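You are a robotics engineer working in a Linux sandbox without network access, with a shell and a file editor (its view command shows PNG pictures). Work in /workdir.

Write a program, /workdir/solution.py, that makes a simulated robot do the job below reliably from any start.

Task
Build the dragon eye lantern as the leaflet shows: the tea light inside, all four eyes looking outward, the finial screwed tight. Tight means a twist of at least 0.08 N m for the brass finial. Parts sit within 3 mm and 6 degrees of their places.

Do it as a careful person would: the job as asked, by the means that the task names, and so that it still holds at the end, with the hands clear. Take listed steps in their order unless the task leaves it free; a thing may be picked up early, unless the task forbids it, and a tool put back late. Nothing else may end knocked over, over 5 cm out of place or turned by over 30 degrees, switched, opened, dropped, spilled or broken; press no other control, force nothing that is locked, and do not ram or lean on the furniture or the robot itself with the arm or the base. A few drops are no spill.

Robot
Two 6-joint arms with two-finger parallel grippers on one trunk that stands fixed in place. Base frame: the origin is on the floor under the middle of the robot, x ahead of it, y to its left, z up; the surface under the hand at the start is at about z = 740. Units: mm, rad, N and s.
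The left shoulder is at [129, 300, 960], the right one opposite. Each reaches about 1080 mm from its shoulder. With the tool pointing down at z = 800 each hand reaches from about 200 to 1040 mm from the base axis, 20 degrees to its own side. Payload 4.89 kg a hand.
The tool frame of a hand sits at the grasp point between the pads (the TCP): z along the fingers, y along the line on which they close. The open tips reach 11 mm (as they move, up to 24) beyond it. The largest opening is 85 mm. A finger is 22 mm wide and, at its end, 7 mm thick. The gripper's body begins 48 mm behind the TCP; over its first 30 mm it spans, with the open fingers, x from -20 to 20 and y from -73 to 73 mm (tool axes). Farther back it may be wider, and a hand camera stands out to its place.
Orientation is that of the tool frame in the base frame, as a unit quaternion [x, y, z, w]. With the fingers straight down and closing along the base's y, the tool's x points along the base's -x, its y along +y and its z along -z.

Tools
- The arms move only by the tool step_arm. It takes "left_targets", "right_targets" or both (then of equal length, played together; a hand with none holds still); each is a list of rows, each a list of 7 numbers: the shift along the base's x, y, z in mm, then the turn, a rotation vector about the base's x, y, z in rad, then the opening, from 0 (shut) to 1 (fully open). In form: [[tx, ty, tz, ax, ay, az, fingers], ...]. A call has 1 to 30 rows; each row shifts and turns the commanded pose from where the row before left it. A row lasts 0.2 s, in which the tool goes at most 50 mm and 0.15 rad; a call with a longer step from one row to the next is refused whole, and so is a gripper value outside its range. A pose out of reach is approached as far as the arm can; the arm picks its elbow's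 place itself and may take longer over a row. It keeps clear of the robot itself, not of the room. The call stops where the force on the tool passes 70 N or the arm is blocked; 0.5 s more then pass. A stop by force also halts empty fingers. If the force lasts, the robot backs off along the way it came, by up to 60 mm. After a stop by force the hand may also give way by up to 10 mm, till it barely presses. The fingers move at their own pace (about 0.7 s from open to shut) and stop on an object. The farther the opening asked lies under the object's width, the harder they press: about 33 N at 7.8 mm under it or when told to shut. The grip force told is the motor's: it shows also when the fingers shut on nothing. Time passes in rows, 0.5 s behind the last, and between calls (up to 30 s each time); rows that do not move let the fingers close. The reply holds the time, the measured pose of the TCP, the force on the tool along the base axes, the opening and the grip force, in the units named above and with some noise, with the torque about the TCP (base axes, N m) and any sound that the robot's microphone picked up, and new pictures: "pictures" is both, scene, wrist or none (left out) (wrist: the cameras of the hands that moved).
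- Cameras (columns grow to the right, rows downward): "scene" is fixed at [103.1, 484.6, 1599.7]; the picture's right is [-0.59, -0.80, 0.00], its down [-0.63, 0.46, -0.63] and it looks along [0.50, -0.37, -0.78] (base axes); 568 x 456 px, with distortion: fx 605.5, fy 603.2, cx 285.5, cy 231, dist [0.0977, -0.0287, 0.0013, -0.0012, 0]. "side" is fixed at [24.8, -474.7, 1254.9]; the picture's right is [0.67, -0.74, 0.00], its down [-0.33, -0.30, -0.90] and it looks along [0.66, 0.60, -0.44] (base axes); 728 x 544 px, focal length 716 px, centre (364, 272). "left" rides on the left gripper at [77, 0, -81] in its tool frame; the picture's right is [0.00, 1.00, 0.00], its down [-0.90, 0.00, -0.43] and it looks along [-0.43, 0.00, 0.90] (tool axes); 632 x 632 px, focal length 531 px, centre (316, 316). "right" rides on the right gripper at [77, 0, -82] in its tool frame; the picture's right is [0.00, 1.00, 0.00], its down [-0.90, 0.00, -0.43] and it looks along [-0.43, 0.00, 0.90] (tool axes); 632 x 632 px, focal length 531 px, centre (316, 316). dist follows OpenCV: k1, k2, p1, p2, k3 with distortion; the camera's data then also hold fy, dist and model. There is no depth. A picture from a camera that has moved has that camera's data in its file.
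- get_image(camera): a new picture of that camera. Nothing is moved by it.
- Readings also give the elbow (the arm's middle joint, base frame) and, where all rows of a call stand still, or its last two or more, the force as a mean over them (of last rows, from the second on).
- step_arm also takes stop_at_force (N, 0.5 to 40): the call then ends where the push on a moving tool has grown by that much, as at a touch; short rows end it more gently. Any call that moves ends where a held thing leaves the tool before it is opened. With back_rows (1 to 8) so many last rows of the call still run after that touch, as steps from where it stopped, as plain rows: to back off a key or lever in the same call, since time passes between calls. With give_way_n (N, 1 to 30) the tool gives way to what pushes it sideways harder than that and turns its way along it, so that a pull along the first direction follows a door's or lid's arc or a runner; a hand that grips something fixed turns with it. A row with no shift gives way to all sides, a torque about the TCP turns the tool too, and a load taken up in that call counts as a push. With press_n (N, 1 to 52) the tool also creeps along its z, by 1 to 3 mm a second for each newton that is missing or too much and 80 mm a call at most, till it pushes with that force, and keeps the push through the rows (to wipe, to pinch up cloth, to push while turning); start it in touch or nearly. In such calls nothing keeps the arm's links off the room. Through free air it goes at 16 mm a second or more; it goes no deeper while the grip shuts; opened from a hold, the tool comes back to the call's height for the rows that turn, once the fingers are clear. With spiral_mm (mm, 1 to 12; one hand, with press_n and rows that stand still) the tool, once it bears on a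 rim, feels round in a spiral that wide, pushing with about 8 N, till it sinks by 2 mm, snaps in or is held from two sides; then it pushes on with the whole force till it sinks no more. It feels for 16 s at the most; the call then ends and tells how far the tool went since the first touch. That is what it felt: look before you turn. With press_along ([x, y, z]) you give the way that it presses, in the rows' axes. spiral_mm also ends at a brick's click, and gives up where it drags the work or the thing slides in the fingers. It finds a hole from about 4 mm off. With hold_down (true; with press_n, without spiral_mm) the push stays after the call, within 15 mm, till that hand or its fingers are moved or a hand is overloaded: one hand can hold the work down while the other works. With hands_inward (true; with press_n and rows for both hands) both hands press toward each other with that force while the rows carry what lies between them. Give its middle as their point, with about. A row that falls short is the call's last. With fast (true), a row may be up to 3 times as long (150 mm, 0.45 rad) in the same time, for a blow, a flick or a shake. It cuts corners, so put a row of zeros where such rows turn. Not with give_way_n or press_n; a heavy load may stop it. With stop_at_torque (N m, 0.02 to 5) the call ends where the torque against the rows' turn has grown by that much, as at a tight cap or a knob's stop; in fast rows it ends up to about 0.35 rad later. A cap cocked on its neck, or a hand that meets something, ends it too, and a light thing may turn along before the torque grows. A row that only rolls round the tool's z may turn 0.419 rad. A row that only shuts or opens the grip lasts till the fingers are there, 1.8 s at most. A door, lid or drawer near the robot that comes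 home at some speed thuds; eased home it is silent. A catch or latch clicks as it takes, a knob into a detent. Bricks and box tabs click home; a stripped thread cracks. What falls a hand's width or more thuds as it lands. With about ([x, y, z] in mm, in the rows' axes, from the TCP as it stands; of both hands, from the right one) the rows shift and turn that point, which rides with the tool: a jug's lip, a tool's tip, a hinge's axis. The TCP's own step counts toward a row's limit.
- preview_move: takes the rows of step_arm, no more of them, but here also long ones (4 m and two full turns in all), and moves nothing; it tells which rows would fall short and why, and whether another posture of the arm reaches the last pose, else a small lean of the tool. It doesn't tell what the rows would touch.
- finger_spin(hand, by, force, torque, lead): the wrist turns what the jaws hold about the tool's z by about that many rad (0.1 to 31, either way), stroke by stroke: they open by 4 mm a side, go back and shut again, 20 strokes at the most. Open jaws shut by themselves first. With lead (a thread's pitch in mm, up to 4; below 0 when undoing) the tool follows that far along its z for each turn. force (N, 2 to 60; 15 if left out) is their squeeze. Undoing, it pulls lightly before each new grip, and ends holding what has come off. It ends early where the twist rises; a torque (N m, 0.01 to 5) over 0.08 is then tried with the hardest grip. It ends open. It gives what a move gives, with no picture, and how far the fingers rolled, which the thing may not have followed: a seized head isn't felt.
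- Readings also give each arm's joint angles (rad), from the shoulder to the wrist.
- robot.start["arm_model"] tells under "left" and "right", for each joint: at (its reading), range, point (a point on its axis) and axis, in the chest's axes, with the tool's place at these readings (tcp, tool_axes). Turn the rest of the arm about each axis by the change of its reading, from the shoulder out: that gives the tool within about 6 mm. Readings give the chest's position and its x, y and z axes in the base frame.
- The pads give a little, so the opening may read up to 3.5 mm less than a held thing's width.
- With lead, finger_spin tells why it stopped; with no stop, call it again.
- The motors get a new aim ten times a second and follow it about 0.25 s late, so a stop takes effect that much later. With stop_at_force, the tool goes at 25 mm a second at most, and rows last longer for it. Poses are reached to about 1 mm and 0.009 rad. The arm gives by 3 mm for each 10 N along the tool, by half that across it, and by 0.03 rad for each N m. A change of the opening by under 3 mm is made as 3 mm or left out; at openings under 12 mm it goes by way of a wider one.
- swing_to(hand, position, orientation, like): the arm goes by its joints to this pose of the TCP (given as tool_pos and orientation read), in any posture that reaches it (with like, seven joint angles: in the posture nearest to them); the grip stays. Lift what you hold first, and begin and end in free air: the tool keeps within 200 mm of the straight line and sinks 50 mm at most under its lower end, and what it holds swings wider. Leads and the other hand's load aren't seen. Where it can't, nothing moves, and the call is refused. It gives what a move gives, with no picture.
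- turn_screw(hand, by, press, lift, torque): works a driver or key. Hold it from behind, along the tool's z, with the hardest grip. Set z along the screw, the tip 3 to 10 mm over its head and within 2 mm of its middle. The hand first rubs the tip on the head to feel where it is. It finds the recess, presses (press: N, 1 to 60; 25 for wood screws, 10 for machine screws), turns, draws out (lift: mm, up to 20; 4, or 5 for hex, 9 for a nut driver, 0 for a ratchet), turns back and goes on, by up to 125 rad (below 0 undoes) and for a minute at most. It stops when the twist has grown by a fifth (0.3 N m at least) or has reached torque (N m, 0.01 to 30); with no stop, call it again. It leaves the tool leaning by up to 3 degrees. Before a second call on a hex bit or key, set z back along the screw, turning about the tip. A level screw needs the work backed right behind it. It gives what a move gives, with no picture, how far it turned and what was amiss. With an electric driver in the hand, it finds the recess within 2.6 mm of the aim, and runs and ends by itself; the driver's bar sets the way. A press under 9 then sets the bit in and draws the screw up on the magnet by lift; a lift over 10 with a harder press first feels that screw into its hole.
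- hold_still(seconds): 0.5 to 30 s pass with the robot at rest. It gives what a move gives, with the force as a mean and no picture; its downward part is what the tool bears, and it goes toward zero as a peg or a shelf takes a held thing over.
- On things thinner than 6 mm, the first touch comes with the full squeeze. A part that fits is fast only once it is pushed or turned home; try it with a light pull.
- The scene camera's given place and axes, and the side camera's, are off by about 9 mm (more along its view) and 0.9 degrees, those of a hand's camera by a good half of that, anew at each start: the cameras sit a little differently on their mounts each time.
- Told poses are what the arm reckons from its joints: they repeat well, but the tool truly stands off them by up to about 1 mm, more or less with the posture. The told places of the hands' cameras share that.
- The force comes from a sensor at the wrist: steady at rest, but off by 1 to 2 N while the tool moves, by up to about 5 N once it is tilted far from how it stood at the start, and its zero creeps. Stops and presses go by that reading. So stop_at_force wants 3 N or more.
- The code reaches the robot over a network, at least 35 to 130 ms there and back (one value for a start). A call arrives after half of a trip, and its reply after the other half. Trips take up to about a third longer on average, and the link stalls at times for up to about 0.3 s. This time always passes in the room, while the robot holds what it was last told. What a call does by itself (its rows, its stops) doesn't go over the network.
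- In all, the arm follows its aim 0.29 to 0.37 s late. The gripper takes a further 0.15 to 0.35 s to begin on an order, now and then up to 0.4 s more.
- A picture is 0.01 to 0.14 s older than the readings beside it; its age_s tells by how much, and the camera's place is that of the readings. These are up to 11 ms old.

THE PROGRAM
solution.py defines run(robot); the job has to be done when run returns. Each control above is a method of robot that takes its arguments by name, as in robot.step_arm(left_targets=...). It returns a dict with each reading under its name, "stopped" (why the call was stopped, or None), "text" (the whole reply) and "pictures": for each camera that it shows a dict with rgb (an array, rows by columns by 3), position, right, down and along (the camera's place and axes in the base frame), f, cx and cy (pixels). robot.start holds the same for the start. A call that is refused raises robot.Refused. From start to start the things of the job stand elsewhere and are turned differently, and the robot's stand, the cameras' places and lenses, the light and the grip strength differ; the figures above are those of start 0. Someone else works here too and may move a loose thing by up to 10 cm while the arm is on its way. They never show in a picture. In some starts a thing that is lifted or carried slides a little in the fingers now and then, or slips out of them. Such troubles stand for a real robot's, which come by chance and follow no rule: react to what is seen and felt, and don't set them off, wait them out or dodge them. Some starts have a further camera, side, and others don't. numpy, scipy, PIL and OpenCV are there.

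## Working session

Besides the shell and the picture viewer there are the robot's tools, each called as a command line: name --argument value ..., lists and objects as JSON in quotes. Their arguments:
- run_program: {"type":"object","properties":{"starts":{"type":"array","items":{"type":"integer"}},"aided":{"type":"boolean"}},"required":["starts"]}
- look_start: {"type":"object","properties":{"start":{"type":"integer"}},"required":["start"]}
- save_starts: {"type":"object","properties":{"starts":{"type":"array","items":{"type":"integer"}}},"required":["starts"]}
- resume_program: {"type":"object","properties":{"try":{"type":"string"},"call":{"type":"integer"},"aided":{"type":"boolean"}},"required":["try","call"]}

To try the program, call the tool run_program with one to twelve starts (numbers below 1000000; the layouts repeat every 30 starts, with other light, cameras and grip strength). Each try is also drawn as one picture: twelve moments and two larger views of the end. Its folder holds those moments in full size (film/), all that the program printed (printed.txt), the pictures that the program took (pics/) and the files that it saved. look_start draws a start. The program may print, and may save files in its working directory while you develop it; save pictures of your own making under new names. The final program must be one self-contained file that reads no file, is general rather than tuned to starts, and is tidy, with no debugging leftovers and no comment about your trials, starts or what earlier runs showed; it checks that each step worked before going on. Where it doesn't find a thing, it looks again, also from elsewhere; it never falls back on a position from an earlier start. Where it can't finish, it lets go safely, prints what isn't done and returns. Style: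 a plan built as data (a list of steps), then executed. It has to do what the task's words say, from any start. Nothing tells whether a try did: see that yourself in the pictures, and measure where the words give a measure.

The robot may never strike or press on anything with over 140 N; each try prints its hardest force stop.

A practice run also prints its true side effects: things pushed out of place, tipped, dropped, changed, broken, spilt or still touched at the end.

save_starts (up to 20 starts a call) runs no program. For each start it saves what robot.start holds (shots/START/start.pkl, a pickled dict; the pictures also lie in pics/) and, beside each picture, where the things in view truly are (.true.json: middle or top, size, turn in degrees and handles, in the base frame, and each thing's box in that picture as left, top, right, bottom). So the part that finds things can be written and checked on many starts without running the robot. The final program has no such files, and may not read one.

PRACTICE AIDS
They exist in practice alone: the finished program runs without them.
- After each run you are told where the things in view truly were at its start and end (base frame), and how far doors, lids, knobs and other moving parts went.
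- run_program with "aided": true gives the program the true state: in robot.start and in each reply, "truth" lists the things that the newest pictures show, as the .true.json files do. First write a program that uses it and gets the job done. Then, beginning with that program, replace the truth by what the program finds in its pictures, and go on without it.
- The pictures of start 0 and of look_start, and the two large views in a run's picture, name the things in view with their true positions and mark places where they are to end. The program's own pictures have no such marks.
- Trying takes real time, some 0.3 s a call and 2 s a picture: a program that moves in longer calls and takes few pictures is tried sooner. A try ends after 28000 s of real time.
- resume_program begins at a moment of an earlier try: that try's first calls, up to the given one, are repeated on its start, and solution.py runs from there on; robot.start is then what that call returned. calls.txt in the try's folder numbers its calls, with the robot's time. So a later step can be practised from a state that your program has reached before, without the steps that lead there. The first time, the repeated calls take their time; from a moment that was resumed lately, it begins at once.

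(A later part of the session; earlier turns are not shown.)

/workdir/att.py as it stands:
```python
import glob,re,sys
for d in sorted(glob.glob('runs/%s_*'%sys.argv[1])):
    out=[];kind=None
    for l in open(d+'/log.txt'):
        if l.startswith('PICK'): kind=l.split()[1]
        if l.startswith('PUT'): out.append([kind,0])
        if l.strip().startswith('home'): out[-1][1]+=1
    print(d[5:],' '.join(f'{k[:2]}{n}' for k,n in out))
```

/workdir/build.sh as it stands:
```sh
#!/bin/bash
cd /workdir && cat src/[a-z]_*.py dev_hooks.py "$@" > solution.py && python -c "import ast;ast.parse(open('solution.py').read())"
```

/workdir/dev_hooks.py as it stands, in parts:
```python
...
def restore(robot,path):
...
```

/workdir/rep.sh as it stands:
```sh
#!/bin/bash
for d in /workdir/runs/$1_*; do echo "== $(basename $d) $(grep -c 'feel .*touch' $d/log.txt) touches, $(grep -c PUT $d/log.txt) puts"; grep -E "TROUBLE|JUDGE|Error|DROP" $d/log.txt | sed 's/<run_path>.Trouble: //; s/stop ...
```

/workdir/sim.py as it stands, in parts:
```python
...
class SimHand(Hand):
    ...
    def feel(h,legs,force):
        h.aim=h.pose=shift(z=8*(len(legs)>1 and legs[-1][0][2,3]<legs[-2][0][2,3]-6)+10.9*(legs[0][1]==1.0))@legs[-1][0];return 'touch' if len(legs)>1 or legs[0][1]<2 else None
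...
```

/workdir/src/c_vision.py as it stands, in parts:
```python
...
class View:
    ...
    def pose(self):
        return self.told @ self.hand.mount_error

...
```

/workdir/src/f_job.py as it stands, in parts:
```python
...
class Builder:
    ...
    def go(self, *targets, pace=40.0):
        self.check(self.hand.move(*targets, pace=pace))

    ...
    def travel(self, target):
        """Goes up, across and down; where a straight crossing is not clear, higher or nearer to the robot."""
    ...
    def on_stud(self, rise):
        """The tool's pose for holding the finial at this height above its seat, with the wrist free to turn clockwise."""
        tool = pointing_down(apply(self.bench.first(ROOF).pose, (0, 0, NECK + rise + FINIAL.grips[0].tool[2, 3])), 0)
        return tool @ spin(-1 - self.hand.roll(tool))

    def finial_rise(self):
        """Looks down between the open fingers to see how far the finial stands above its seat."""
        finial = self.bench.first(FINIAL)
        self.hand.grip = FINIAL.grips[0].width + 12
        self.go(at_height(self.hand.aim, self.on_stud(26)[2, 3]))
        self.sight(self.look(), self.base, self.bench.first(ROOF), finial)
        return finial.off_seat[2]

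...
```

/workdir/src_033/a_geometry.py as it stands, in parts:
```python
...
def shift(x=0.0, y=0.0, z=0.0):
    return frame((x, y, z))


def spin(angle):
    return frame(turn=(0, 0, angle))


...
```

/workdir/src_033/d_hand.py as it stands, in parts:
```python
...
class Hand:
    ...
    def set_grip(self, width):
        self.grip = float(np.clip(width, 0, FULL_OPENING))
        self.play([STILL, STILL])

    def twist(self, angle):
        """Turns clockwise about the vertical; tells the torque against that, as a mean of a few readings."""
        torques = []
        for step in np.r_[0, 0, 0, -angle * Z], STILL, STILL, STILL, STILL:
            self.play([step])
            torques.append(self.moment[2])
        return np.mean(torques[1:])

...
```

run_program --starts '[54,55,56,57,58,59,60,61,62,63,64,65]' --aided true

```text
start 54: the program ran to its end; ended at 763 s after 359 calls; force stops 0; side effects: none; picture: runs/035_start54/film.png
truly, at the start (base frame, mm): lantern base middle [409.0, 126.0, 754.0], turned 72.0 degrees; electric tea light middle [743.0, -130.0, 761.0], turned 144.0 degrees; grooved post middle [344.0, -17.0, 802.0], turned -94.0 degrees; eye pane middle [392.0, 303.0, 793.0], turned -87.0 degrees; grooved post middle [392.0, -21.0, 802.0], turned -94.0 degrees; eye pane middle [442.0, 305.0, 793.0], turned -87.0 degrees; grooved post middle [440.0, -24.0, 802.0], turned -94.0 degrees; eye pane middle [492.0, 307.0, 793.0], turned -87.0 degrees; grooved post middle [488.0, -28.0, 802.0], turned -94.0 degrees; eye pane middle [542.0, 310.0, 793.0], turned -87.0 degrees; lantern roof middle [448.0, -223.0, 772.0], turned -2.0 degrees; brass finial middle [572.0, 208.0, 755.0], turned -174.0 degrees;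 post holder middle [416.0, -22.0, 753.0], turned -94.0 degrees; pane holder middle [473.0, 306.0, 753.0], turned -87.0 degrees; leaflet middle [837.0, 189.0, 873.0], turned -98.0 degrees
truly, at the end (base frame, mm): lantern base middle [409.0, 126.0, 754.0], turned 71.0 degrees; grooved post middle [462.0, 152.0, 802.0], turned -109.0 degrees; eye pane middle [424.0, 169.0, 809.0], turned 161.0 degrees; grooved post middle [383.0, 179.0, 802.0], turned -109.0 degrees; grooved post middle [435.0, 73.0, 802.0], turned -109.0 degrees; eye pane middle [452.0, 111.0, 810.0], turned 71.0 degrees; lantern roof middle [410.0, 126.0, 877.0], turned 71.0 degrees; brass finial middle [410.0, 126.0, 914.0], turned 168.0 degrees; post holder middle [416.0, -22.0, 753.0], turned -94.0 degrees; thick washer middle [428.0, -494.0, 759.0], turned -90.0 degrees; centring pin middle [480.0, -485.0, 768.0], turned -90.0 degrees; thick washer middle [428.0, -448.0, 759.0], turned -90.0 degrees; spacer pillar middle [480.0, -425.0, 776.0], turned -90.0 degrees; nylon bush middle [428.0, -402.0, 761.0], turned -90.0 degrees; pane holder middle [473.0, 307.0, 753.0], turned -88.0 degrees; spacer pillar middle [480.0, -365.0, 776.0], turned -90.0 degrees
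The lantern is built; the finial took a twist of 0.36 N m.

start 55: the program ran to its end; ended at 818 s after 403 calls; force stops 0; side effects: none; picture: runs/035_start55/film.png
truly, at the start (base frame, mm): lantern base middle [649.0, 182.0, 754.0], turned -176.0 degrees; electric tea light middle [522.0, -162.0, 761.0], turned 54.0 degrees; grooved post middle [442.0, 31.0, 802.0], turned -80.0 degrees; eye pane middle [533.0, 361.0, 793.0], turned -100.0 degrees; grooved post middle [489.0, 39.0, 802.0], turned -80.0 degrees; eye pane middle [582.0, 352.0, 793.0], turned -100.0 degrees; grooved post middle [536.0, 47.0, 802.0], turned -80.0 degrees; eye pane middle [631.0, 342.0, 793.0], turned -100.0 degrees; grooved post middle [584.0, 55.0, 802.0], turned -80.0 degrees; eye pane middle [680.0, 333.0, 793.0], turned -100.0 degrees; lantern roof middle [679.0, -127.0, 772.0], turned -4.0 degrees; brass finial middle [470.0, 245.0, 755.0], turned 150.0 degrees; post holder middle [513.0, 43.0, 753.0], turned -80.0 degrees; pane holder middle [612.0, 346.0, 753.0], turned -100.0 degrees; spacer pillar middle [580.0, -315.0, 776.0], turned -90.0 degrees; leaflet middle [921.0, 77.0, 873.0], turned -103.0 degrees
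truly, at the end (base frame, mm): lantern base middle [649.0, 182.0, 754.0], turned -176.0 degrees; grooved post middle [688.0, 227.0, 802.0], turned -86.0 degrees; eye pane middle [652.0, 136.0, 809.0], turned 4.0 degrees; grooved post middle [695.0, 143.0, 802.0], turned -86.0 degrees; eye pane middle [695.0, 185.0, 809.0], turned 95.0 degrees; grooved post middle [611.0, 137.0, 802.0], turned -86.0 degrees; lantern roof middle [649.0, 182.0, 877.0], turned 4.0 degrees; brass finial middle [649.0, 182.0, 914.0], turned 145.0 degrees; pane holder middle [611.0, 346.0, 753.0], turned -100.0 degrees; post holder middle [513.0, 43.0, 753.0], turned -80.0 degrees; leaflet middle [921.0, 77.0, 873.0], turned -103.0 degrees; thick washer middle [528.0, -444.0, 759.0], turned -90.0 degrees; thick washer middle [528.0, -398.0, 759.0], turned -90.0 degrees; centring pin middle [580.0, -435.0, 768.0], turned -90.0 degrees; bridge bar middle [475.0, -620.0, 744.0], turned -88.0 degrees; nylon bush middle [528.0, -352.0, 761.0], turned -90.0 degrees
The lantern is built; the finial took a twist of 0.18 N m.

start 56: the program ran to its end; ended at 886 s after 464 calls; force stops 0; side effects: none; picture: runs/035_start56/film.png
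truly, at the start (base frame, mm): lantern base middle [608.0, 154.0, 754.0], turned 112.0 degrees; electric tea light middle [434.0, -34.0, 761.0], turned -111.0 degrees; grooved post middle [556.0, -95.0, 802.0], turned -53.0 degrees; eye pane middle [535.0, 314.0, 793.0], turned -75.0 degrees; grooved post middle [594.0, -66.0, 802.0], turned -53.0 degrees; eye pane middle [584.0, 326.0, 793.0], turned -75.0 degrees; grooved post middle [633.0, -37.0, 802.0], turned -53.0 degrees; eye pane middle [632.0, 339.0, 793.0], turned -75.0 degrees; grooved post middle [671.0, -8.0, 802.0], turned -53.0 degrees; eye pane middle [681.0, 352.0, 793.0], turned -75.0 degrees; lantern roof middle [447.0, -235.0, 772.0], turned 77.0 degrees; brass finial middle [523.0, 454.0, 755.0], turned -40.0 degrees; post holder middle [614.0, -52.0, 753.0], turned -53.0 degrees; pane holder middle [613.0, 334.0, 753.0], turned -75.0 degrees; spacer pillar middle [530.0, -365.0, 776.0], turned -90.0 degrees
truly, at the end (base frame, mm): lantern base middle [608.0, 154.0, 754.0], turned 112.0 degrees; eye pane middle [624.0, 111.0, 809.0], turned 22.0 degrees; grooved post middle [553.0, 177.0, 802.0], turned -69.0 degrees; eye pane middle [565.0, 137.0, 809.0], turned -69.0 degrees; grooved post middle [662.0, 130.0, 802.0], turned -69.0 degrees; grooved post middle [584.0, 99.0, 802.0], turned 21.0 degrees; lantern roof middle [607.0, 154.0, 877.0], turned 111.0 degrees; brass finial middle [607.0, 154.0, 914.0], turned -90.0 degrees; leaflet middle [875.0, 210.0, 873.0], turned -92.0 degrees; pane holder middle [613.0, 334.0, 753.0], turned -75.0 degrees; post holder middle [614.0, -52.0, 753.0], turned -53.0 degrees; thick washer middle [478.0, -494.0, 759.0], turned -90.0 degrees;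 thick washer middle [478.0, -448.0, 759.0], turned -90.0 degrees; nylon bush middle [478.0, -402.0, 761.0], turned -90.0 degrees; centring pin middle [530.0, -485.0, 768.0], turned -90.0 degrees; spacer pillar middle [530.0, -425.0, 776.0], turned -90.0 degrees
The lantern is built; the finial took a twist of 0.19 N m.

start 57: the program ran to its end; ended at 862 s after 422 calls; force stops 0; side effects: none; picture: runs/035_start57/film.png
truly, at the start (base frame, mm): lantern base middle [453.0, 152.0, 754.0], turned -48.0 degrees; electric tea light middle [429.0, -102.0, 761.0], turned -72.0 degrees; grooved post middle [399.0, 20.0, 802.0], turned -91.0 degrees; eye pane middle [433.0, 350.0, 793.0], turned -92.0 degrees; grooved post middle [447.0, 19.0, 802.0], turned -91.0 degrees; eye pane middle [483.0, 349.0, 793.0], turned -92.0 degrees; grooved post middle [495.0, 19.0, 802.0], turned -91.0 degrees; eye pane middle [533.0, 347.0, 793.0], turned -92.0 degrees; grooved post middle [543.0, 18.0, 802.0], turned -91.0 degrees; eye pane middle [583.0, 346.0, 793.0], turned -92.0 degrees; lantern roof middle [729.0, -134.0, 772.0], turned -84.0 degrees; brass finial middle [595.0, 163.0, 755.0], turned 43.0 degrees; post holder middle [471.0, 19.0, 753.0], turned -91.0 degrees; pane holder middle [514.0, 348.0, 753.0], turned -92.0 degrees; leaflet middle [828.0, 228.0, 873.0], turned -80.0 degrees; spacer pillar middle [480.0, -365.0, 776.0], turned -90.0 degrees
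truly, at the end (base frame, mm): lantern base middle [454.0, 152.0, 754.0], turned -53.0 degrees; grooved post middle [513.0, 143.0, 802.0], turned -143.0 degrees; grooved post middle [445.0, 93.0, 802.0], turned -143.0 degrees; eye pane middle [417.0, 124.0, 809.0], turned -53.0 degrees; grooved post middle [395.0, 160.0, 802.0], turned -143.0 degrees; eye pane middle [481.0, 115.0, 809.0], turned 37.0 degrees; lantern roof middle [454.0, 151.0, 877.0], turned -143.0 degrees; brass finial middle [454.0, 151.0, 914.0], turned -23.0 degrees; post holder middle [471.0, 19.0, 753.0], turned -91.0 degrees; thick washer middle [428.0, -494.0, 759.0], turned -90.0 degrees; centring pin middle [480.0, -485.0, 768.0], turned -90.0 degrees; thick washer middle [428.0, -448.0, 759.0], turned -90.0 degrees; spacer pillar middle [480.0, -425.0, 776.0], turned -90.0 degrees; nylon bush middle [428.0, -402.0, 761.0], turned -90.0 degrees; pane holder middle [514.0, 348.0, 753.0], turned -92.0 degrees; spacer pillar middle [480.0, -365.0, 776.0], turned -90.0 degrees
The lantern is built; the finial took a twist of 0.18 N m.

start 58: the program ran to its end; ended at 838 s after 399 calls; force stops 0; side effects: none; picture: runs/035_start58/film.png
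truly, at the start (base frame, mm): lantern base middle [377.0, 143.0, 754.0], turned -15.0 degrees; electric tea light middle [634.0, 43.0, 761.0], turned -66.0 degrees; grooved post middle [459.0, -32.0, 802.0], turned -90.0 degrees; eye pane middle [348.0, 318.0, 793.0], turned -101.0 degrees; grooved post middle [507.0, -32.0, 802.0], turned -90.0 degrees; eye pane middle [397.0, 309.0, 793.0], turned -101.0 degrees; grooved post middle [555.0, -32.0, 802.0], turned -90.0 degrees; eye pane middle [446.0, 299.0, 793.0], turned -101.0 degrees; grooved post middle [603.0, -32.0, 802.0], turned -90.0 degrees; eye pane middle [495.0, 290.0, 793.0], turned -101.0 degrees; lantern roof middle [509.0, -200.0, 772.0], turned 174.0 degrees; brass finial middle [610.0, 122.0, 755.0], turned 158.0 degrees; post holder middle [531.0, -32.0, 753.0], turned -90.0 degrees; pane holder middle [427.0, 303.0, 753.0], turned -101.0 degrees; leaflet middle [843.0, 147.0, 873.0], turned -92.0 degrees
truly, at the end (base frame, mm): lantern base middle [378.0, 143.0, 754.0], turned -15.0 degrees; grooved post middle [429.0, 172.0, 802.0], turned -106.0 degrees; eye pane middle [366.0, 99.0, 809.0], turned -15.0 degrees; grooved post middle [407.0, 91.0, 802.0], turned -105.0 degrees; eye pane middle [422.0, 131.0, 809.0], turned 75.0 degrees; grooved post middle [326.0, 114.0, 802.0], turned -106.0 degrees; lantern roof middle [378.0, 143.0, 876.0], turned 164.0 degrees; brass finial middle [378.0, 143.0, 914.0], turned 157.0 degrees; pane holder middle [427.0, 303.0, 753.0], turned -101.0 degrees; thick washer middle [428.0, -494.0, 759.0], turned -90.0 degrees; centring pin middle [480.0, -485.0, 768.0], turned -90.0 degrees; thick washer middle [428.0, -448.0, 759.0], turned -90.0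 degrees; spacer pillar middle [480.0, -425.0, 776.0], turned -90.0 degrees; nylon bush middle [428.0, -402.0, 761.0], turned -90.0 degrees; spacer pillar middle [480.0, -365.0, 776.0], turned -90.0 degrees; nylon bush middle [428.0, -356.0, 761.0], turned -90.0 degrees
The lantern is built; the finial took a twist of 0.22 N m.

start 59: the program ran to its end; ended at 806 s after 384 calls; force stops 0; side effects: none; picture: runs/035_start59/film.png
truly, at the start (base frame, mm): lantern base middle [590.0, 260.0, 754.0], turned 79.0 degrees; electric tea light middle [567.0, 148.0, 761.0], turned -159.0 degrees; grooved post middle [498.0, 77.0, 802.0], turned -95.0 degrees; eye pane middle [509.0, 442.0, 793.0], turned -98.0 degrees; grooved post middle [546.0, 74.0, 802.0], turned -95.0 degrees; eye pane middle [558.0, 435.0, 793.0], turned -98.0 degrees; grooved post middle [593.0, 70.0, 802.0], turned -95.0 degrees; eye pane middle [608.0, 428.0, 793.0], turned -98.0 degrees; grooved post middle [641.0, 66.0, 802.0], turned -95.0 degrees; eye pane middle [657.0, 421.0, 793.0], turned -98.0 degrees; lantern roof middle [693.0, -54.0, 772.0], turned -97.0 degrees; brass finial middle [437.0, 367.0, 755.0], turned -144.0 degrees; pane holder middle [588.0, 431.0, 753.0], turned -98.0 degrees; post holder middle [569.0, 72.0, 753.0], turned -95.0 degrees; nylon bush middle [528.0, -256.0, 761.0], turned -90.0 degrees; spacer pillar middle [580.0, -265.0, 776.0], turned -90.0 degrees
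truly, at the end (base frame, mm): lantern base middle [590.0, 260.0, 754.0], turned 76.0 degrees; grooved post middle [621.0, 209.0, 802.0], turned -104.0 degrees; grooved post middle [539.0, 229.0, 802.0], turned -103.0 degrees; eye pane middle [579.0, 215.0, 809.0], turned -13.0 degrees; grooved post middle [640.0, 291.0, 802.0], turned -103.0 degrees; eye pane middle [545.0, 271.0, 809.0], turned -104.0 degrees; grooved post middle [559.0, 311.0, 802.0], turned -104.0 degrees; eye pane middle [634.0, 249.0, 809.0], turned 77.0 degrees; lantern roof middle [589.0, 260.0, 877.0], turned -103.0 degrees; brass finial middle [589.0, 260.0, 914.0], turned -152.0 degrees; pane holder middle [588.0, 431.0, 753.0], turned -99.0 degrees; post holder middle [569.0, 72.0, 753.0], turned -95.0 degrees; leaflet middle [879.0, 302.0, 873.0], turned -105.0 degrees; bridge bar middle [475.0, -570.0, 744.0], turned -88.0 degrees; thick washer middle [528.0, -394.0, 759.0], turned -90.0 degrees; thick washer middle [528.0, -348.0, 759.0], turned -90.0 degrees
The lantern is built; the finial took a twist of 0.20 N m.

start 60: the program ran to its end; ended at 905 s after 473 calls; force stops 0; side effects: none; picture: runs/035_start60/film.png
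truly, at the start (base frame, mm): lantern base middle [653.0, 230.0, 754.0], turned -180.0 degrees; electric tea light middle [467.0, -157.0, 761.0], turned -5.0 degrees; grooved post middle [457.0, 61.0, 802.0], turned -85.0 degrees; eye pane middle [529.0, 386.0, 793.0], turned -87.0 degrees; grooved post middle [505.0, 65.0, 802.0], turned -85.0 degrees; eye pane middle [579.0, 388.0, 793.0], turned -87.0 degrees; grooved post middle [553.0, 69.0, 802.0], turned -85.0 degrees; eye pane middle [629.0, 390.0, 793.0], turned -87.0 degrees; grooved post middle [600.0, 74.0, 802.0], turned -85.0 degrees; eye pane middle [679.0, 392.0, 793.0], turned -87.0 degrees; lantern roof middle [607.0, -147.0, 772.0], turned 51.0 degrees; brass finial middle [511.0, 210.0, 755.0], turned 28.0 degrees; post holder middle [529.0, 67.0, 753.0], turned -85.0 degrees; spacer pillar middle [580.0, -315.0, 776.0], turned -90.0 degrees; nylon bush middle [528.0, -306.0, 761.0], turned -90.0 degrees; puppet eyeball middle [657.0, -330.0, 767.0], turned -90.0 degrees
truly, at the end (base frame, mm): lantern base middle [654.0, 230.0, 754.0], turned -180.0 degrees; grooved post middle [696.0, 272.0, 802.0], turned -90.0 degrees; eye pane middle [654.0, 184.0, 809.0], turned 0.0 degrees; grooved post middle [696.0, 188.0, 802.0], turned -90.0 degrees; eye pane middle [700.0, 229.0, 809.0], turned 90.0 degrees; grooved post middle [612.0, 188.0, 802.0], turned -91.0 degrees; lantern roof middle [654.0, 229.0, 877.0], turned 90.0 degrees; brass finial middle [654.0, 229.0, 914.0], turned 12.0 degrees; leaflet middle [858.0, 178.0, 873.0], turned -86.0 degrees; pane holder middle [609.0, 389.0, 753.0], turned -87.0 degrees; post holder middle [529.0, 67.0, 753.0], turned -85.0 degrees; thick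 washer middle [528.0, -444.0, 759.0], turned -90.0 degrees; thick washer middle [528.0, -398.0, 759.0], turned -90.0 degrees; centring pin middle [580.0, -435.0, 768.0], turned -90.0 degrees; bridge bar middle [475.0, -620.0, 744.0], turned -88.0 degrees; nylon bush middle [528.0, -352.0, 761.0], turned -90.0 degrees
The lantern is built; the finial took a twist of 0.19 N m.

start 61: the program ran to its end; ended at 927 s after 454 calls; force stops 0; side effects: none; picture: runs/035_start61/film.png
truly, at the start (base frame, mm): lantern base middle [580.0, 144.0, 754.0], turned -27.0 degrees; electric tea light middle [509.0, -61.0, 761.0], turned 27.0 degrees; grooved post middle [586.0, -13.0, 802.0], turned -85.0 degrees; eye pane middle [514.0, 324.0, 793.0], turned -87.0 degrees; grooved post middle [633.0, -9.0, 802.0], turned -85.0 degrees; eye pane middle [563.0, 326.0, 793.0], turned -87.0 degrees; grooved post middle [681.0, -5.0, 802.0], turned -85.0 degrees; eye pane middle [613.0, 329.0, 793.0], turned -87.0 degrees; grooved post middle [729.0, 0.0, 802.0], turned -85.0 degrees; eye pane middle [663.0, 331.0, 793.0], turned -87.0 degrees; lantern roof middle [603.0, -173.0, 772.0], turned -95.0 degrees; brass finial middle [719.0, 139.0, 755.0], turned -41.0 degrees; pane holder middle [594.0, 328.0, 753.0], turned -87.0 degrees; post holder middle [657.0, -7.0, 753.0], turned -85.0 degrees; nylon bush middle [578.0, -356.0, 761.0], turned -90.0 degrees; spacer pillar middle [630.0, -365.0, 776.0], turned -90.0 degrees
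truly, at the end (base frame, mm): lantern base middle [580.0, 144.0, 754.0], turned -27.0 degrees; grooved post middle [598.0, 88.0, 802.0], turned -117.0 degrees; eye pane middle [559.0, 104.0, 809.0], turned -27.0 degrees; grooved post middle [523.0, 126.0, 802.0], turned -117.0 degrees; lantern roof middle [579.0, 144.0, 876.0], turned -117.0 degrees; brass finial middle [579.0, 144.0, 914.0], turned 4.0 degrees; post holder middle [657.0, -7.0, 753.0], turned -85.0 degrees; pane holder middle [593.0, 328.0, 753.0], turned -87.0 degrees; thick washer middle [578.0, -494.0, 759.0], turned -90.0 degrees; thick washer middle [578.0, -448.0, 759.0], turned -90.0 degrees; nylon bush middle [578.0, -402.0, 761.0], turned -90.0 degrees; nylon bush middle [578.0, -356.0, 761.0], turned -90.0 degrees; centring pin middle [630.0, -485.0, 768.0], turned -90.0 degrees; spacer pillar middle [630.0, -425.0, 776.0], turned -90.0 degrees; bridge bar middle [525.0, -670.0, 744.0], turned -88.0 degrees; spacer pillar middle [630.0, -365.0, 776.0], turned -90.0 degrees
Trouble: the pane slipped out of the fingers.
The lantern is built; the finial took a twist of 0.21 N m.

start 62: the program ran to its end; ended at 794 s after 379 calls; force stops 0; side effects: none; picture: runs/035_start62/film.png
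truly, at the start (base frame, mm): lantern base middle [643.0, 141.0, 754.0], turned 105.0 degrees; electric tea light middle [463.0, 102.0, 761.0], turned -141.0 degrees; grooved post middle [471.0, 5.0, 802.0], turned -88.0 degrees; eye pane middle [465.0, 335.0, 793.0], turned -97.0 degrees; grooved post middle [519.0, 6.0, 802.0], turned -88.0 degrees; eye pane middle [514.0, 329.0, 793.0], turned -97.0 degrees; grooved post middle [567.0, 8.0, 802.0], turned -88.0 degrees; eye pane middle [564.0, 323.0, 793.0], turned -97.0 degrees; grooved post middle [615.0, 10.0, 802.0], turned -88.0 degrees; eye pane middle [613.0, 316.0, 793.0], turned -97.0 degrees; lantern roof middle [550.0, -172.0, 772.0], turned -84.0 degrees; brass finial middle [749.0, 293.0, 755.0], turned 67.0 degrees; post holder middle [543.0, 7.0, 753.0], turned -88.0 degrees; pane holder middle [545.0, 325.0, 753.0], turned -97.0 degrees; spacer pillar middle [580.0, -365.0, 776.0], turned -90.0 degrees; nylon bush middle [528.0, -356.0, 761.0], turned -90.0 degrees
truly, at the end (base frame, mm): lantern base middle [643.0, 141.0, 754.0], turned 104.0 degrees; grooved post middle [592.0, 172.0, 802.0], turned -77.0 degrees; eye pane middle [653.0, 96.0, 809.0], turned 14.0 degrees; grooved post middle [693.0, 110.0, 802.0], turned -76.0 degrees; grooved post middle [612.0, 90.0, 802.0], turned -76.0 degrees; eye pane middle [598.0, 131.0, 809.0], turned -77.0 degrees; lantern roof middle [642.0, 141.0, 876.0], turned 14.0 degrees; brass finial middle [642.0, 141.0, 914.0], turned 51.0 degrees; post holder middle [543.0, 7.0, 753.0], turned -88.0 degrees; pane holder middle [544.0, 325.0, 753.0], turned -98.0 degrees; leaflet middle [936.0, 34.0, 873.0], turned -81.0 degrees; thick washer middle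 [528.0, -494.0, 759.0], turned -90.0 degrees; thick washer middle [528.0, -448.0, 759.0], turned -90.0 degrees; nylon bush middle [528.0, -402.0, 761.0], turned -90.0 degrees; centring pin middle [580.0, -485.0, 768.0], turned -90.0 degrees; spacer pillar middle [580.0, -425.0, 776.0], turned -90.0 degrees
The lantern is built; the finial took a twist of 0.19 N m.

start 63: the program ran to its end; ended at 814 s after 389 calls; force stops 0; side effects: none; picture: runs/035_start63/film.png
truly, at the start (base frame, mm): lantern base middle [595.0, 206.0, 754.0], turned 68.0 degrees; electric tea light middle [774.0, 55.0, 761.0], turned 93.0 degrees; grooved post middle [548.0, 10.0, 802.0], turned -86.0 degrees; eye pane middle [541.0, 363.0, 793.0], turned -93.0 degrees; grooved post middle [596.0, 13.0, 802.0], turned -86.0 degrees; eye pane middle [591.0, 360.0, 793.0], turned -93.0 degrees; grooved post middle [644.0, 16.0, 802.0], turned -86.0 degrees; eye pane middle [641.0, 357.0, 793.0], turned -93.0 degrees; grooved post middle [692.0, 19.0, 802.0], turned -86.0 degrees; eye pane middle [691.0, 355.0, 793.0], turned -93.0 degrees; lantern roof middle [609.0, -147.0, 772.0], turned -155.0 degrees; brass finial middle [684.0, 476.0, 755.0], turned 95.0 degrees; pane holder middle [621.0, 359.0, 753.0], turned -93.0 degrees; post holder middle [620.0, 14.0, 753.0], turned -86.0 degrees; spacer pillar middle [580.0, -315.0, 776.0], turned -90.0 degrees; nylon bush middle [528.0, -306.0, 761.0], turned -90.0 degrees
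truly, at the end (base frame, mm): lantern base middle [594.0, 206.0, 754.0], turned 67.0 degrees; grooved post middle [617.0, 151.0, 802.0], turned -113.0 degrees; grooved post middle [539.0, 183.0, 802.0], turned -113.0 degrees; eye pane middle [577.0, 164.0, 809.0], turned -22.0 degrees; grooved post middle [649.0, 229.0, 802.0], turned -113.0 degrees; eye pane middle [552.0, 224.0, 809.0], turned -112.0 degrees; grooved post middle [572.0, 261.0, 802.0], turned -113.0 degrees; eye pane middle [637.0, 188.0, 809.0], turned 67.0 degrees; lantern roof middle [594.0, 206.0, 876.0], turned -113.0 degrees; brass finial middle [594.0, 206.0, 914.0], turned 54.0 degrees; pane holder middle [622.0, 358.0, 753.0], turned -93.0 degrees; post holder middle [620.0, 14.0, 753.0], turned -86.0 degrees; thick washer middle [528.0, -444.0, 759.0], turned -90.0 degrees; thick washer middle [528.0, -398.0, 759.0], turned -90.0 degrees; centring pin middle [580.0, -435.0, 768.0], turned -90.0 degrees; bridge bar middle [475.0, -620.0, 744.0], turned -88.0 degrees
The lantern is built; the finial took a twist of 0.19 N m.

start 64: the program ran to its end; ended at 760 s after 371 calls; force stops 0; side effects: none; picture: runs/035_start64/film.png
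truly, at the start (base frame, mm): lantern base middle [545.0, 150.0, 754.0], turned 172.0 degrees; electric tea light middle [525.0, -131.0, 761.0], turned 26.0 degrees; grooved post middle [465.0, 3.0, 802.0], turned -82.0 degrees; eye pane middle [442.0, 315.0, 793.0], turned -87.0 degrees; grooved post middle [513.0, 10.0, 802.0], turned -82.0 degrees; eye pane middle [492.0, 318.0, 793.0], turned -87.0 degrees; grooved post middle [560.0, 17.0, 802.0], turned -82.0 degrees; eye pane middle [542.0, 321.0, 793.0], turned -87.0 degrees; grooved post middle [608.0, 24.0, 802.0], turned -82.0 degrees; eye pane middle [591.0, 324.0, 793.0], turned -87.0 degrees; lantern roof middle [660.0, -142.0, 772.0], turned -36.0 degrees; brass finial middle [480.0, 469.0, 755.0], turned -161.0 degrees; post holder middle [536.0, 13.0, 753.0], turned -82.0 degrees; pane holder middle [522.0, 320.0, 753.0], turned -87.0 degrees; spacer pillar middle [530.0, -315.0, 776.0], turned -90.0 degrees; leaflet middle [853.0, 181.0, 873.0], turned -92.0 degrees
truly, at the end (base frame, mm): lantern base middle [545.0, 150.0, 754.0], turned 172.0 degrees; grooved post middle [592.0, 186.0, 802.0], turned -98.0 degrees; grooved post middle [509.0, 197.0, 802.0], turned -98.0 degrees; eye pane middle [539.0, 105.0, 809.0], turned -8.0 degrees; grooved post middle [498.0, 114.0, 802.0], turned -98.0 degrees; eye pane middle [591.0, 144.0, 809.0], turned 82.0 degrees; grooved post middle [581.0, 103.0, 802.0], turned -98.0 degrees; eye pane middle [500.0, 157.0, 810.0], turned -98.0 degrees; lantern roof middle [546.0, 149.0, 877.0], turned -8.0 degrees; brass finial middle [546.0, 149.0, 914.0], turned 145.0 degrees; post holder middle [536.0, 13.0, 753.0], turned -82.0 degrees; pane holder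 middle [523.0, 320.0, 753.0], turned -87.0 degrees; thick washer middle [478.0, -444.0, 759.0], turned -90.0 degrees; thick washer middle [478.0, -398.0, 759.0], turned -90.0 degrees; centring pin middle [530.0, -435.0, 768.0], turned -90.0 degrees; leaflet middle [853.0, 181.0, 873.0], turned -92.0 degrees
The lantern is built; the finial took a twist of 0.18 N m.

start 65: the program ran to its end; ended at 862 s after 458 calls; force stops 0; side effects: none; picture: runs/035_start65/film.png
truly, at the start (base frame, mm): lantern base middle [532.0, 196.0, 754.0], turned -173.0 degrees; electric tea light middle [681.0, 69.0, 761.0], turned 97.0 degrees; grooved post middle [461.0, 5.0, 802.0], turned -79.0 degrees; eye pane middle [495.0, 437.0, 793.0], turned -114.0 degrees; grooved post middle [508.0, 14.0, 802.0], turned -79.0 degrees; eye pane middle [540.0, 417.0, 793.0], turned -114.0 degrees; grooved post middle [555.0, 23.0, 802.0], turned -79.0 degrees; eye pane middle [586.0, 396.0, 793.0], turned -114.0 degrees; grooved post middle [602.0, 32.0, 802.0], turned -79.0 degrees; eye pane middle [632.0, 376.0, 793.0], turned -114.0 degrees; lantern roof middle [649.0, -165.0, 772.0], turned 68.0 degrees; brass finial middle [429.0, 199.0, 755.0], turned 0.0 degrees; post holder middle [531.0, 19.0, 753.0], turned -79.0 degrees; pane holder middle [568.0, 404.0, 753.0], turned -114.0 degrees; spacer pillar middle [530.0, -315.0, 776.0], turned -90.0 degrees; nylon bush middle [478.0, -306.0, 761.0], turned -90.0 degrees
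truly, at the end (base frame, mm): lantern base middle [532.0, 196.0, 754.0], turned -173.0 degrees; grooved post middle [486.0, 233.0, 802.0], turned -83.0 degrees; grooved post middle [579.0, 160.0, 802.0], turned -83.0 degrees; eye pane middle [538.0, 151.0, 809.0], turned 7.0 degrees; grooved post middle [495.0, 150.0, 802.0], turned -83.0 degrees; eye pane middle [487.0, 191.0, 809.0], turned -83.0 degrees; lantern roof middle [533.0, 196.0, 876.0], turned 96.0 degrees; brass finial middle [533.0, 196.0, 914.0], turned 38.0 degrees; post holder middle [531.0, 19.0, 753.0], turned -79.0 degrees; thick washer middle [478.0, -444.0, 759.0], turned -90.0 degrees; pane holder middle [568.0, 404.0, 753.0], turned -114.0 degrees; thick washer middle [478.0, -398.0, 759.0], turned -90.0 degrees; centring pin middle [530.0, -435.0, 768.0], turned -90.0 degrees; nylon bush middle [478.0, -352.0, 761.0], turned -90.0 degrees; spacer pillar middle [530.0, -375.0, 776.0], turned -90.0 degrees; bridge bar middle [425.0, -620.0, 744.0], turned -88.0 degrees
The lantern is built; the finial took a twist of 0.20 N m.
```

```bash
cd /workdir; ./rep.sh 035 | cut -c1-210; python att.py 035; for s in 54 57 59; do grep -E " tw |spin|fit base|fit finial" runs/035_start$s/log.txt | tail -12 | sed 's/  */ /g' | cut -c1-520; echo; done
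```

```text
== 035_start54 11 touches, 11 puts
      1 JUDGE light 1.1/-0/0, post 0.4/0/0, post 0.4/0/0, post 0.4/0/0, post 0.4/0/0, pane 1.3/0/0, pane 1.4/0/0, pane 1.4/0/0, pane 1.3/0/0, roof 1.1/-0/0, inial 1.4/0/0 cpu=113
== 035_start55 13 touches, 11 puts
      1 JUDGE light 1.1/-0/0, post 0.2/-0/0, post 0.2/0/0, post 1.2/-0/0, post 1.0/0/0, pane 0.9/0/0, pane 1.9/0/0, pane 1.9/1/0, pane 0.9/-0/0, roof 0.5/0/0, inial 1.0/-0/0 cpu=110
== 035_start56 11 touches, 11 puts
      1 JUDGE light 1.1/0/0, post 0.7/-1/0, post 0.4/-1/0, post 1.0/-1/0, post 0.9/-1/0, pane 2.1/0/0, pane 2.0/-1/0, pane 1.1/-1/0, pane 1.2/-1/0, roof 1.1/-1/0, inial 1.4/0/0 cpu=130
== 035_start57 12 touches, 11 puts
      1 JUDGE light 0.5/0/0, post 0.8/-0/0, post 0.8/-0/0, post 0.3/0/0, post 0.9/-0/0, pane 1.7/0/0, pane 2.2/0/0, pane 0.8/0/0, pane 1.7/0/0, roof 1.1/-0/0, inial 1.4/-0/0 cpu=157
== 035_start58 11 touches, 11 puts
      1 JUDGE light 0.5/0/0, post 0.8/-1/0, post 0.6/-1/0, post 0.9/0/0, post 0.9/-1/0, pane 1.4/-0/0, pane 1.4/0/0, pane 1.4/0/0, pane 1.4/-1/0, roof 0.5/-1/0, inial 1.0/0/0 cpu=99
== 035_start59 11 touches, 11 puts
      1 JUDGE light 1.1/-0/0, post 0.4/0/0, post 0.4/1/0, post 1.0/1/0, post 0.4/0/0, pane 2.1/1/0, pane 2.1/1/0, pane 2.1/0/0, pane 1.2/1/0, roof 1.1/1/0, inial 1.4/-0/0 cpu=112
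== 035_start60 13 touches, 11 puts
      1 JUDGE light 1.1/-0/0, post 0.0/0/0, post 1.0/0/0, post 0.0/0/0, post 0.0/-1/0, pane 0.8/0/0, pane 1.8/0/0, pane 2.0/0/0, pane 2.0/0/0, roof 1.1/-0/0, inial 1.4/-0/0 cpu=131
== 035_start61 11 touches, 11 puts
      1 TROUBLE the pane slipped out of the fingers n173 e0.67 t0.61 c0.92
      1 JUDGE light 0.5/0/0, post 0.6/0/0, post 0.6/0/0, post 0.6/0/0, post 0.8/0/0, pane 1.1/0/0, pane 1.8/0/0, pane 1.8/0/0, pane 1.8/0/0, roof 1.1/0/0, inial 1.4/0/0 cpu=98
== 035_start62 11 touches, 11 puts
      1 JUDGE light 1.1/0/0, post 0.6/0/0, post 0.4/-1/0, post 1.0/0/0, post 0.4/0/0, pane 1.2/0/0, pane 2.2/0/0, pane 1.3/0/0, pane 2.2/-1/0, roof 1.1/-0/0, inial 1.4/0/0 cpu=133
== 035_start63 11 touches, 11 puts
      1 JUDGE light 0.5/-0/0, post 0.8/-0/0, post 0.8/0/0, post 0.8/0/0, post 0.3/0/0, pane 2.1/1/0, pane 1.3/1/0, pane 1.5/1/0, pane 2.4/0/0, roof 0.5/0/0, inial 1.0/0/0 cpu=107
== 035_start64 12 touches, 11 puts
      1 JUDGE light 1.5/-0/0, post 0.5/0/0, post 0.5/0/0, post 0.5/0/0, post 0.5/0/0, pane 1.5/0/0, pane 1.2/0/0, pane 2.2/0/0, pane 1.6/0/0, roof 1.5/0/0, inial 1.7/0/0 cpu=103
== 035_start65 12 touches, 11 puts
      1 JUDGE light 0.5/0/0, post 0.5/-1/0, post 0.9/0/0, post 0.6/0/0, post 0.9/0/0, pane 2.5/0/0, pane 2.1/0/0, pane 1.3/0/0, pane 1.2/0/0, roof 1.1/-1/0, inial 1.4/0/0 cpu=94
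035_start54 te1 po1 po1 po1 po1 pa1 pa1 pa1 pa1 ro1 fi1
035_start55 te1 po1 po2 po2 po1 pa1 pa1 pa1 pa1 ro1 fi1
035_start56 te1 po1 po1 po1 po1 pa1 pa1 pa1 pa1 ro1 fi1
035_start57 te1 po1 po2 po1 po1 pa1 pa1 pa1 pa1 ro1 fi1
035_start58 te1 po1 po1 po1 po1 pa1 pa1 pa1 pa1 ro1 fi1
035_start59 te1 po1 po1 po1 po1 pa1 pa1 pa1 pa1 ro1 fi1
035_start60 te2 po2 po1 po1 po1 pa1 pa1 pa1 pa1 ro1 fi1
035_start61 te1 po1 po1 po1 po1 pa1 pa1 pa1 pa1 ro1 fi1
035_start62 te1 po1 po1 po1 po1 pa1 pa1 pa1 pa1 ro1 fi1
035_start63 te1 po1 po1 po1 po1 pa1 pa1 pa1 pa1 ro1 fi1
035_start64 te1 po2 po1 po1 po1 pa1 pa1 pa1 pa1 ro1 fi1
035_start65 te1 po1 po1 po1 po1 pa1 pa1 pa1 pa1 ro1 fi1
 spin call 303 t=647.5 p=[410. 124.5 927. ] F=[-0.5 0.7 -1. ] M=[-0.1 -0.07 0.02] w=39.6 gf=0.0 stop=None ['fingers rolled: 12.008', 'strokes: 5']
 fit base n162 e0.94 t0.91 c1.00 [-0.05 0.12 -0.03] [ 0. 0. -0.03]
 fit finial n125 e0.88 t0.89 c0.86 [ 0.73 -0.61 2.4 ] [ 0.43 -0.13 -0. ]
 spin call 307 t=697.2 p=[410.7 125.2 925.3] F=[-0.3 -0.6 0.3] M=[ 0.08 -0.04 0.01] w=39.6 gf=0.0 stop=None ['fingers rolled: 12.008', 'strokes: 5']
 fit base n164 e0.93 t0.91 c1.00 [-0.04 -0.26 0.01] [0. 0. 0.01]
 fit finial n125 e0.84 t0.80 c0.87 [ 0.71 -0.83 0.25] [0.21 0.16 0.02]
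 spin call 311 t=719.0 p=[409.4 125. 922.4] F=[-0.6 -0.3 -1.2] M=[ 0.05 -0.07 0.02] w=40.3 gf=0.0 stop=the twist at the wrist rose to the torque asked for ['fingers rolled: 1.449', 'strokes: 3']
 fit base n112 e1.00 t1.00 c1.00 [0.38 0.12 0.02] [ 0. 0. -0.54]
 fit finial n125 e0.92 t0.93 c0.82 [ 0.07 -0.21 0.02] [ 0.04 -0.06 0. ]
 tw 0.030@34.6 tw 0.107@33.2 tw 0.122@32.0 tw 0.138@30.9 tw 0.160@29.5 tw 0.388@28.7 tw -0.060@31.0 feel 15N to 923.1 call 352 t=758.6 p=[410.2 125. 923. ] F=[-0.6 -0.5 0.2] M=[ 0.07 -0.01 -0.01] w=25.9 gf=44.5 stop=None []
 fit base n112 e1.00 t1.00 c1.00 [-0.31 0.6 0. ] [ 0. 0. -0.1]
 fit finial n126 e0.88 t0.87 c0.82 [ 0.36 -0.59 -0.06] [ 0.03 0.09 -0. ]

 spin call 316 t=696.9 p=[454.1 151.2 927.9] F=[0.3 0.5 1. ] M=[-0.06 0.02 -0.02] w=40.8 gf=0.1 stop=None ['fingers rolled: 12.008', 'strokes: 5']
 fit base n64 e1.00 t1.00 c1.00 [-0.1 0.05 0.01] [0. 0. 0.04]
 fit finial n136 e0.84 t0.83 c0.92 [0.85 0.04 2.83] [-0.57 0.31 -0.02]
 spin call 320 t=746.5 p=[454. 151.5 926. ] F=[0.2 0.4 0.8] M=[-0.06 0.02 -0.01] w=40.4 gf=0.0 stop=None ['fingers rolled: 12.008', 'strokes: 5']
 fit base n64 e1.00 t1.00 c1.00 [ 0.09 -0.14 0. ] [ 0. 0. -0.1]
 fit finial n134 e0.80 t0.82 c0.86 [ 0.74 -0.18 2.25] [0.29 0.09 0. ]
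 spin call 324 t=768.6 p=[454.3 151.4 926.5] F=[-0.3 0.3 0.3] M=[-0.03 -0.07 -0.01] w=39.2 gf=0.0 stop=the twist at the wrist rose to the torque asked for ['fingers rolled: 1.431', 'strokes: 3']
 fit base n155 e0.57 t0.59 c1.00 [ 0.74 0.51 -0. ] [ 0. 0. -3.77]
 fit finial n132 e0.82 t0.86 c0.86 [-0.68 -0.16 2.18] [ 0.23 0.14 -0. ]
 tw -0.005@39.3 tw 0.053@38.3 tw 0.070@36.9 tw 0.100@35.6 tw 0.107@34.6 tw 0.093@33.2 tw 0.115@31.9 tw 0.102@30.9 tw 0.107@29.5 tw 0.110@28.2 tw 0.150@27.3 tw 0.135@26.1 tw 0.122@24.7 tw 0.095@23.4 tw 0.128@22.0 tw 0.178@20.8 tw -0.080@23.3 feel 15N to 923.9 call 415 t=856.7 p=[453.8 151.2 923.4] F=[ 0.3 -0.1 0.7] M=[0.04 0.03 0. ] w=26.0 gf=38.0 stop=None []
 fit base n148 e0.81 t0.86 c0.94 [-0.07 -0.9 0.03] [ 0. 0. -0.95]
 fit finial n131 e0.76 t0.77 c0.87 [ 0.3 -0.15 0.48] [ 0.55 -0.46 0.01]

 spin call 303 t=660.7 p=[590.5 260.1 925.5] F=[-0.4 0.3 -1.4] M=[-0.06 -0.07 -0.01] w=39.1 gf=0.1 stop=None ['fingers rolled: 12.008', 'strokes: 5']
 fit base n167 e0.92 t0.90 c1.00 [-0.18 0.15 -0. ] [ 0. 0. -0.01]
 fit finial n122 e0.93 t0.95 c0.87 [-0.46 0.03 2.37] [ 0.33 -0.1 -0.02]
 spin call 307 t=712.1 p=[589.6 259.9 924.9] F=[-0.4 -0.4 -1.6] M=[ 0.05 -0.07 0. ] w=39.1 gf=0.0 stop=None ['fingers rolled: 12.008', 'strokes: 5']
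 fit base n166 e0.90 t0.87 c1.00 [-0.13 0.08 -0.01] [0. 0. 0.]
 fit finial n122 e0.88 t0.87 c0.85 [-0.55 0.23 -0.03] [ 0.05 -0.21 0.01]
 spin call 311 t=734.8 p=[590. 259.8 922.7] F=[-1.5 -0.1 -0.9] M=[ 0. -0.2 0. ] w=39.1 gf=0.1 stop=the twist at the wrist rose to the torque asked for ['fingers rolled: 1.379', 'strokes: 3']
 fit base n104 e0.91 t0.92 c0.95 [-0.2 0.45 -0.01] [ 0. 0. -2.3]
 fit finial n123 e0.86 t0.84 c0.78 [-0.28 -0.3 0.08] [ 0.17 -0.03 0.02]
 tw -0.015@54.5 tw 0.075@53.7 tw 0.073@52.3 tw 0.098@50.9 tw 0.077@49.5 tw 0.070@48.7 tw 0.093@47.3 tw 0.110@46.0 tw 0.122@44.7 tw 0.135@43.4 tw 0.180@42.2 tw -0.080@44.7 feel 15N to 923.1 call 377 t=801.4 p=[589.9 259.9 922.3] F=[-0.8 -1.1 -1.1] M=[ 0.12 -0.13 -0.04] w=25.8 gf=41.0 stop=None []
 fit base n102 e0.96 t0.91 c0.93 [-0.47 0.07 0.02] [ 0. 0. -0.06]
 fit finial n123 e0.87 t0.85 c0.78 [-0.29 -0.12 0.08] [ 0.11 -0.15 0.02]
```

```bash
cd /workdir && cat x_screw.py | head -40; cat x_res.py; grep -E "fit roof|fit finial|spin|feel" runs/035_start57/log.txt | tail -22 | sed 's/  */ /g' | cut -c1-150; tail -3 runs/035_start57/calls.txt | cut -c1-200; ls runs/035_start57/s_*|tail -2; for s in 54 55 56 57 58 59 60 61 62 63 64 65; do grep -o " tw .*@[-0-9.]*" runs/035_start$s/log.txt | sed 's/@[-0-9.]*//g; s/ tw//g'; done
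```

```text
def _screw(s):
    _mark(s);raise RuntimeError('at screw')
Builder.screw=_screw

def run(robot):
    b=restore(robot,'/workdir/runs/031_start37/s_0168.pkl')
    for _ in range(1):
        try: b.advance(b.open_steps()[0])
        except Trouble as t: print(t)
    judge(robot)
 fit finial n125 e0.88 t0.88 c0.94 [0.15 0.14 0.03] [0. 0. 0.02]
 fit roof n470 e0.75 t0.76 c0.96 [1.08 0.14 0.23] [-0.13 0.26 -0.08]
 fit roof n472 e0.75 t0.73 c0.94 [1.08 0.13 0.48] [-0.12 0.28 -0.12]
 feel 3N to 920.2 call 304 t=593.6 p=[454.6 152.2 929.9] F=[-0.1 0.6 0.9] M=[-0.15 0.03 -0.01] w=26.8 gf=37.2 stop=row 11 : touch []
 fit roof n405 e0.76 t0.75 c0.94 [1.41 0.07 0.09] [ 0.14 0.25 -0.03]
 fit finial n138 e0.82 t0.86 c0.89 [ 0.93 -0.23 7.48] [-0.41 0.57 -0.01]
 spin call 312 t=647.3 p=[454.8 151.8 929.2] F=[0.1 0.5 0.7] M=[-0.08 0.01 -0.02] w=40.8 gf=0.0 stop=None ['fingers rolled: 12.008', 'strokes: 5']
 fit roof n478 e0.71 t0.71 c0.99 [ 1.05 -0.22 0.05] [-0.02 -0.11 -0.15]
 fit finial n139 e0.83 t0.82 c0.92 [ 1.14 -0.02 5.1 ] [-0.24 0.15 -0.01]
 spin call 316 t=696.9 p=[454.1 151.2 927.9] F=[0.3 0.5 1. ] M=[-0.06 0.02 -0.02] w=40.8 gf=0.1 stop=None ['fingers rolled: 12.008', 'strokes: 5']
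 fit roof n501 e0.77 t0.75 c0.99 [0.8 0.15 0.06] [-0.05 -0.12 -0.48]
 fit finial n136 e0.84 t0.83 c0.92 [0.85 0.04 2.83] [-0.57 0.31 -0.02]
 spin call 320 t=746.5 p=[454. 151.5 926. ] F=[0.2 0.4 0.8] M=[-0.06 0.02 -0.01] w=40.4 gf=0.0 stop=None ['fingers rolled: 12.008', 'strokes: 5']
 fit roof n479 e0.73 t0.72 c0.99 [ 0.49 -0.9 0.29] [ 0.01 -0.13 -0.86]
 fit finial n134 e0.80 t0.82 c0.86 [ 0.74 -0.18 2.25] [0.29 0.09 0. ]
 spin call 324 t=768.6 p=[454.3 151.4 926.5] F=[-0.3 0.3 0.3] M=[-0.03 -0.07 -0.01] w=39.2 gf=0.0 stop=the twist at the wrist rose to the torque asked
 fit roof n426 e0.77 t0.75 c0.99 [-0.33 -0.87 0.45] [0.08 0.02 0.47]
 fit finial n132 e0.82 t0.86 c0.86 [-0.68 -0.16 2.18] [ 0.23 0.14 -0. ]
 feel 15N to 920.9 call 329 t=780.8 p=[454.8 151.5 923.6] F=[-0.8 0.9 8. ] M=[-0.03 0.03 0. ] w=26.8 gf=37.8 stop=None []
 tw -0.005@39.3 tw 0.053@38.3 tw 0.070@36.9 tw 0.100@35.6 tw 0.107@34.6 tw 0.093@33.2 tw 0.115@31.9 tw 0.102@30.9 tw 0.107@29.5 tw 0.110@28.2 tw 0.150
 fit roof n450 e0.73 t0.74 c0.99 [ 0.09 -0.42 0.05] [-0.07 0.13 0.19]
 fit finial n131 e0.76 t0.77 c0.87 [ 0.3 -0.15 0.48] [ 0.55 -0.46 0.01]
420 861.6 s get_image
421 861.7 s get_image
422 861.7 s get_image
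runs/035_start57/s_0294.pkl
runs/035_start57/s_0307.pkl
 0.030 0.107 0.122 0.138 0.160 0.388 -0.060
 -0.020 0.037 0.033 0.005 0.030 0.062 0.080 0.088 0.117 0.158 -0.035
 -0.010 0.070 0.088 0.095 0.102 0.117 0.120 0.143 0.125 0.128 0.138 0.125 0.155 0.128 0.135 0.122 0.115 0.073 0.093 0.098 0.090 0.060 0.018 0.062 0.098 0.138 0.183 -0.040
 -0.005 0.053 0.070 0.100 0.107 0.093 0.115 0.102 0.107 0.110 0.150 0.135 0.122 0.095 0.128 0.178 -0.080
 -0.018 0.043 0.020 0.017 0.057 0.075 0.095 0.105 0.110 0.098 0.098 0.105 0.133 0.198 -0.077
 -0.015 0.075 0.073 0.098 0.077 0.070 0.093 0.110 0.122 0.135 0.180 -0.080
 0.005 0.050 0.030 0.035 0.010 0.025 0.057 0.068 0.095 0.110 0.093 0.115 0.105 0.135 0.130 0.138 0.122 0.130 0.143 0.135 0.147 0.140 0.135 0.190 -0.030
 -0.028 0.062 0.107 0.108 0.095 0.100 0.090 0.065 0.065 0.025 0.068 0.095 0.107 0.120 0.128 0.120 0.125 0.130 0.133 0.133 0.130 0.185 -0.050
 0.007 0.062 0.062 0.053 0.073 0.088 0.095 0.107 0.120 0.200 -0.070
 -0.015 0.053 0.033 0.053 0.030 0.048 0.077 0.100 0.098 0.100 0.133 0.175 -0.085
 0.013 0.057 0.120 0.140 0.173 0.193 -0.023
 0.013 0.093 0.117 0.120 0.125 0.125 0.122 0.122 0.122 0.180 0.168 0.178 0.135 0.158 0.135 0.105 0.100 0.045 0.070 0.128 0.173 0.213 -0.055
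```

```bash
cd /workdir && for s in 56 57 61; do ls runs/035_start$s/s_*|tail -1; tail -5 runs/035_start$s/calls.txt | cut -c1-60 | tr '\n' ';'; echo; done; cat > x_undo.py <<'EOF'

def run(robot):
    b=restore(robot,sorted(__import__('glob').glob('/workdir/runs/'+UNDO+'/s_*'))[-1]);h=b.hand
    h.aim=h.pose.copy();h.grip=39
    b.travel(b.on_stud(26)@spin(2));print('rise',b.finial_rise())
    b.go(b.on_stud(0)@spin(2),pace=3);h.set_grip(0);h.feel([(shift(z=-3)@h.aim,1)],15)
    z=h.twist(0);out=[]
    for _ in range(45): out.append(h.twist(-0.022)-z)
    print('undo',' '.join(f'{-x:.2f}' for x in out))
    h.set_grip(39);print('rise',b.finial_rise())
UNDO='035_start56'
EOF
./build.sh x_undo.py
```

```text
runs/035_start56/s_0294.pkl
460 883.1 s get_image;461 885.3 s step_arm;462 885.4 s get_image;463 885.5 s get_image;464 885.6 s get_image;
runs/035_start57/s_0307.pkl
418 859.3 s get_image;419 861.5 s step_arm;420 861.6 s get_image;421 861.7 s get_image;422 861.7 s get_image;
runs/035_start61/s_0309.pkl
450 924.6 s get_image;451 926.3 s step_arm;452 926.5 s get_image;453 926.6 s get_image;454 926.8 s get_image;
```

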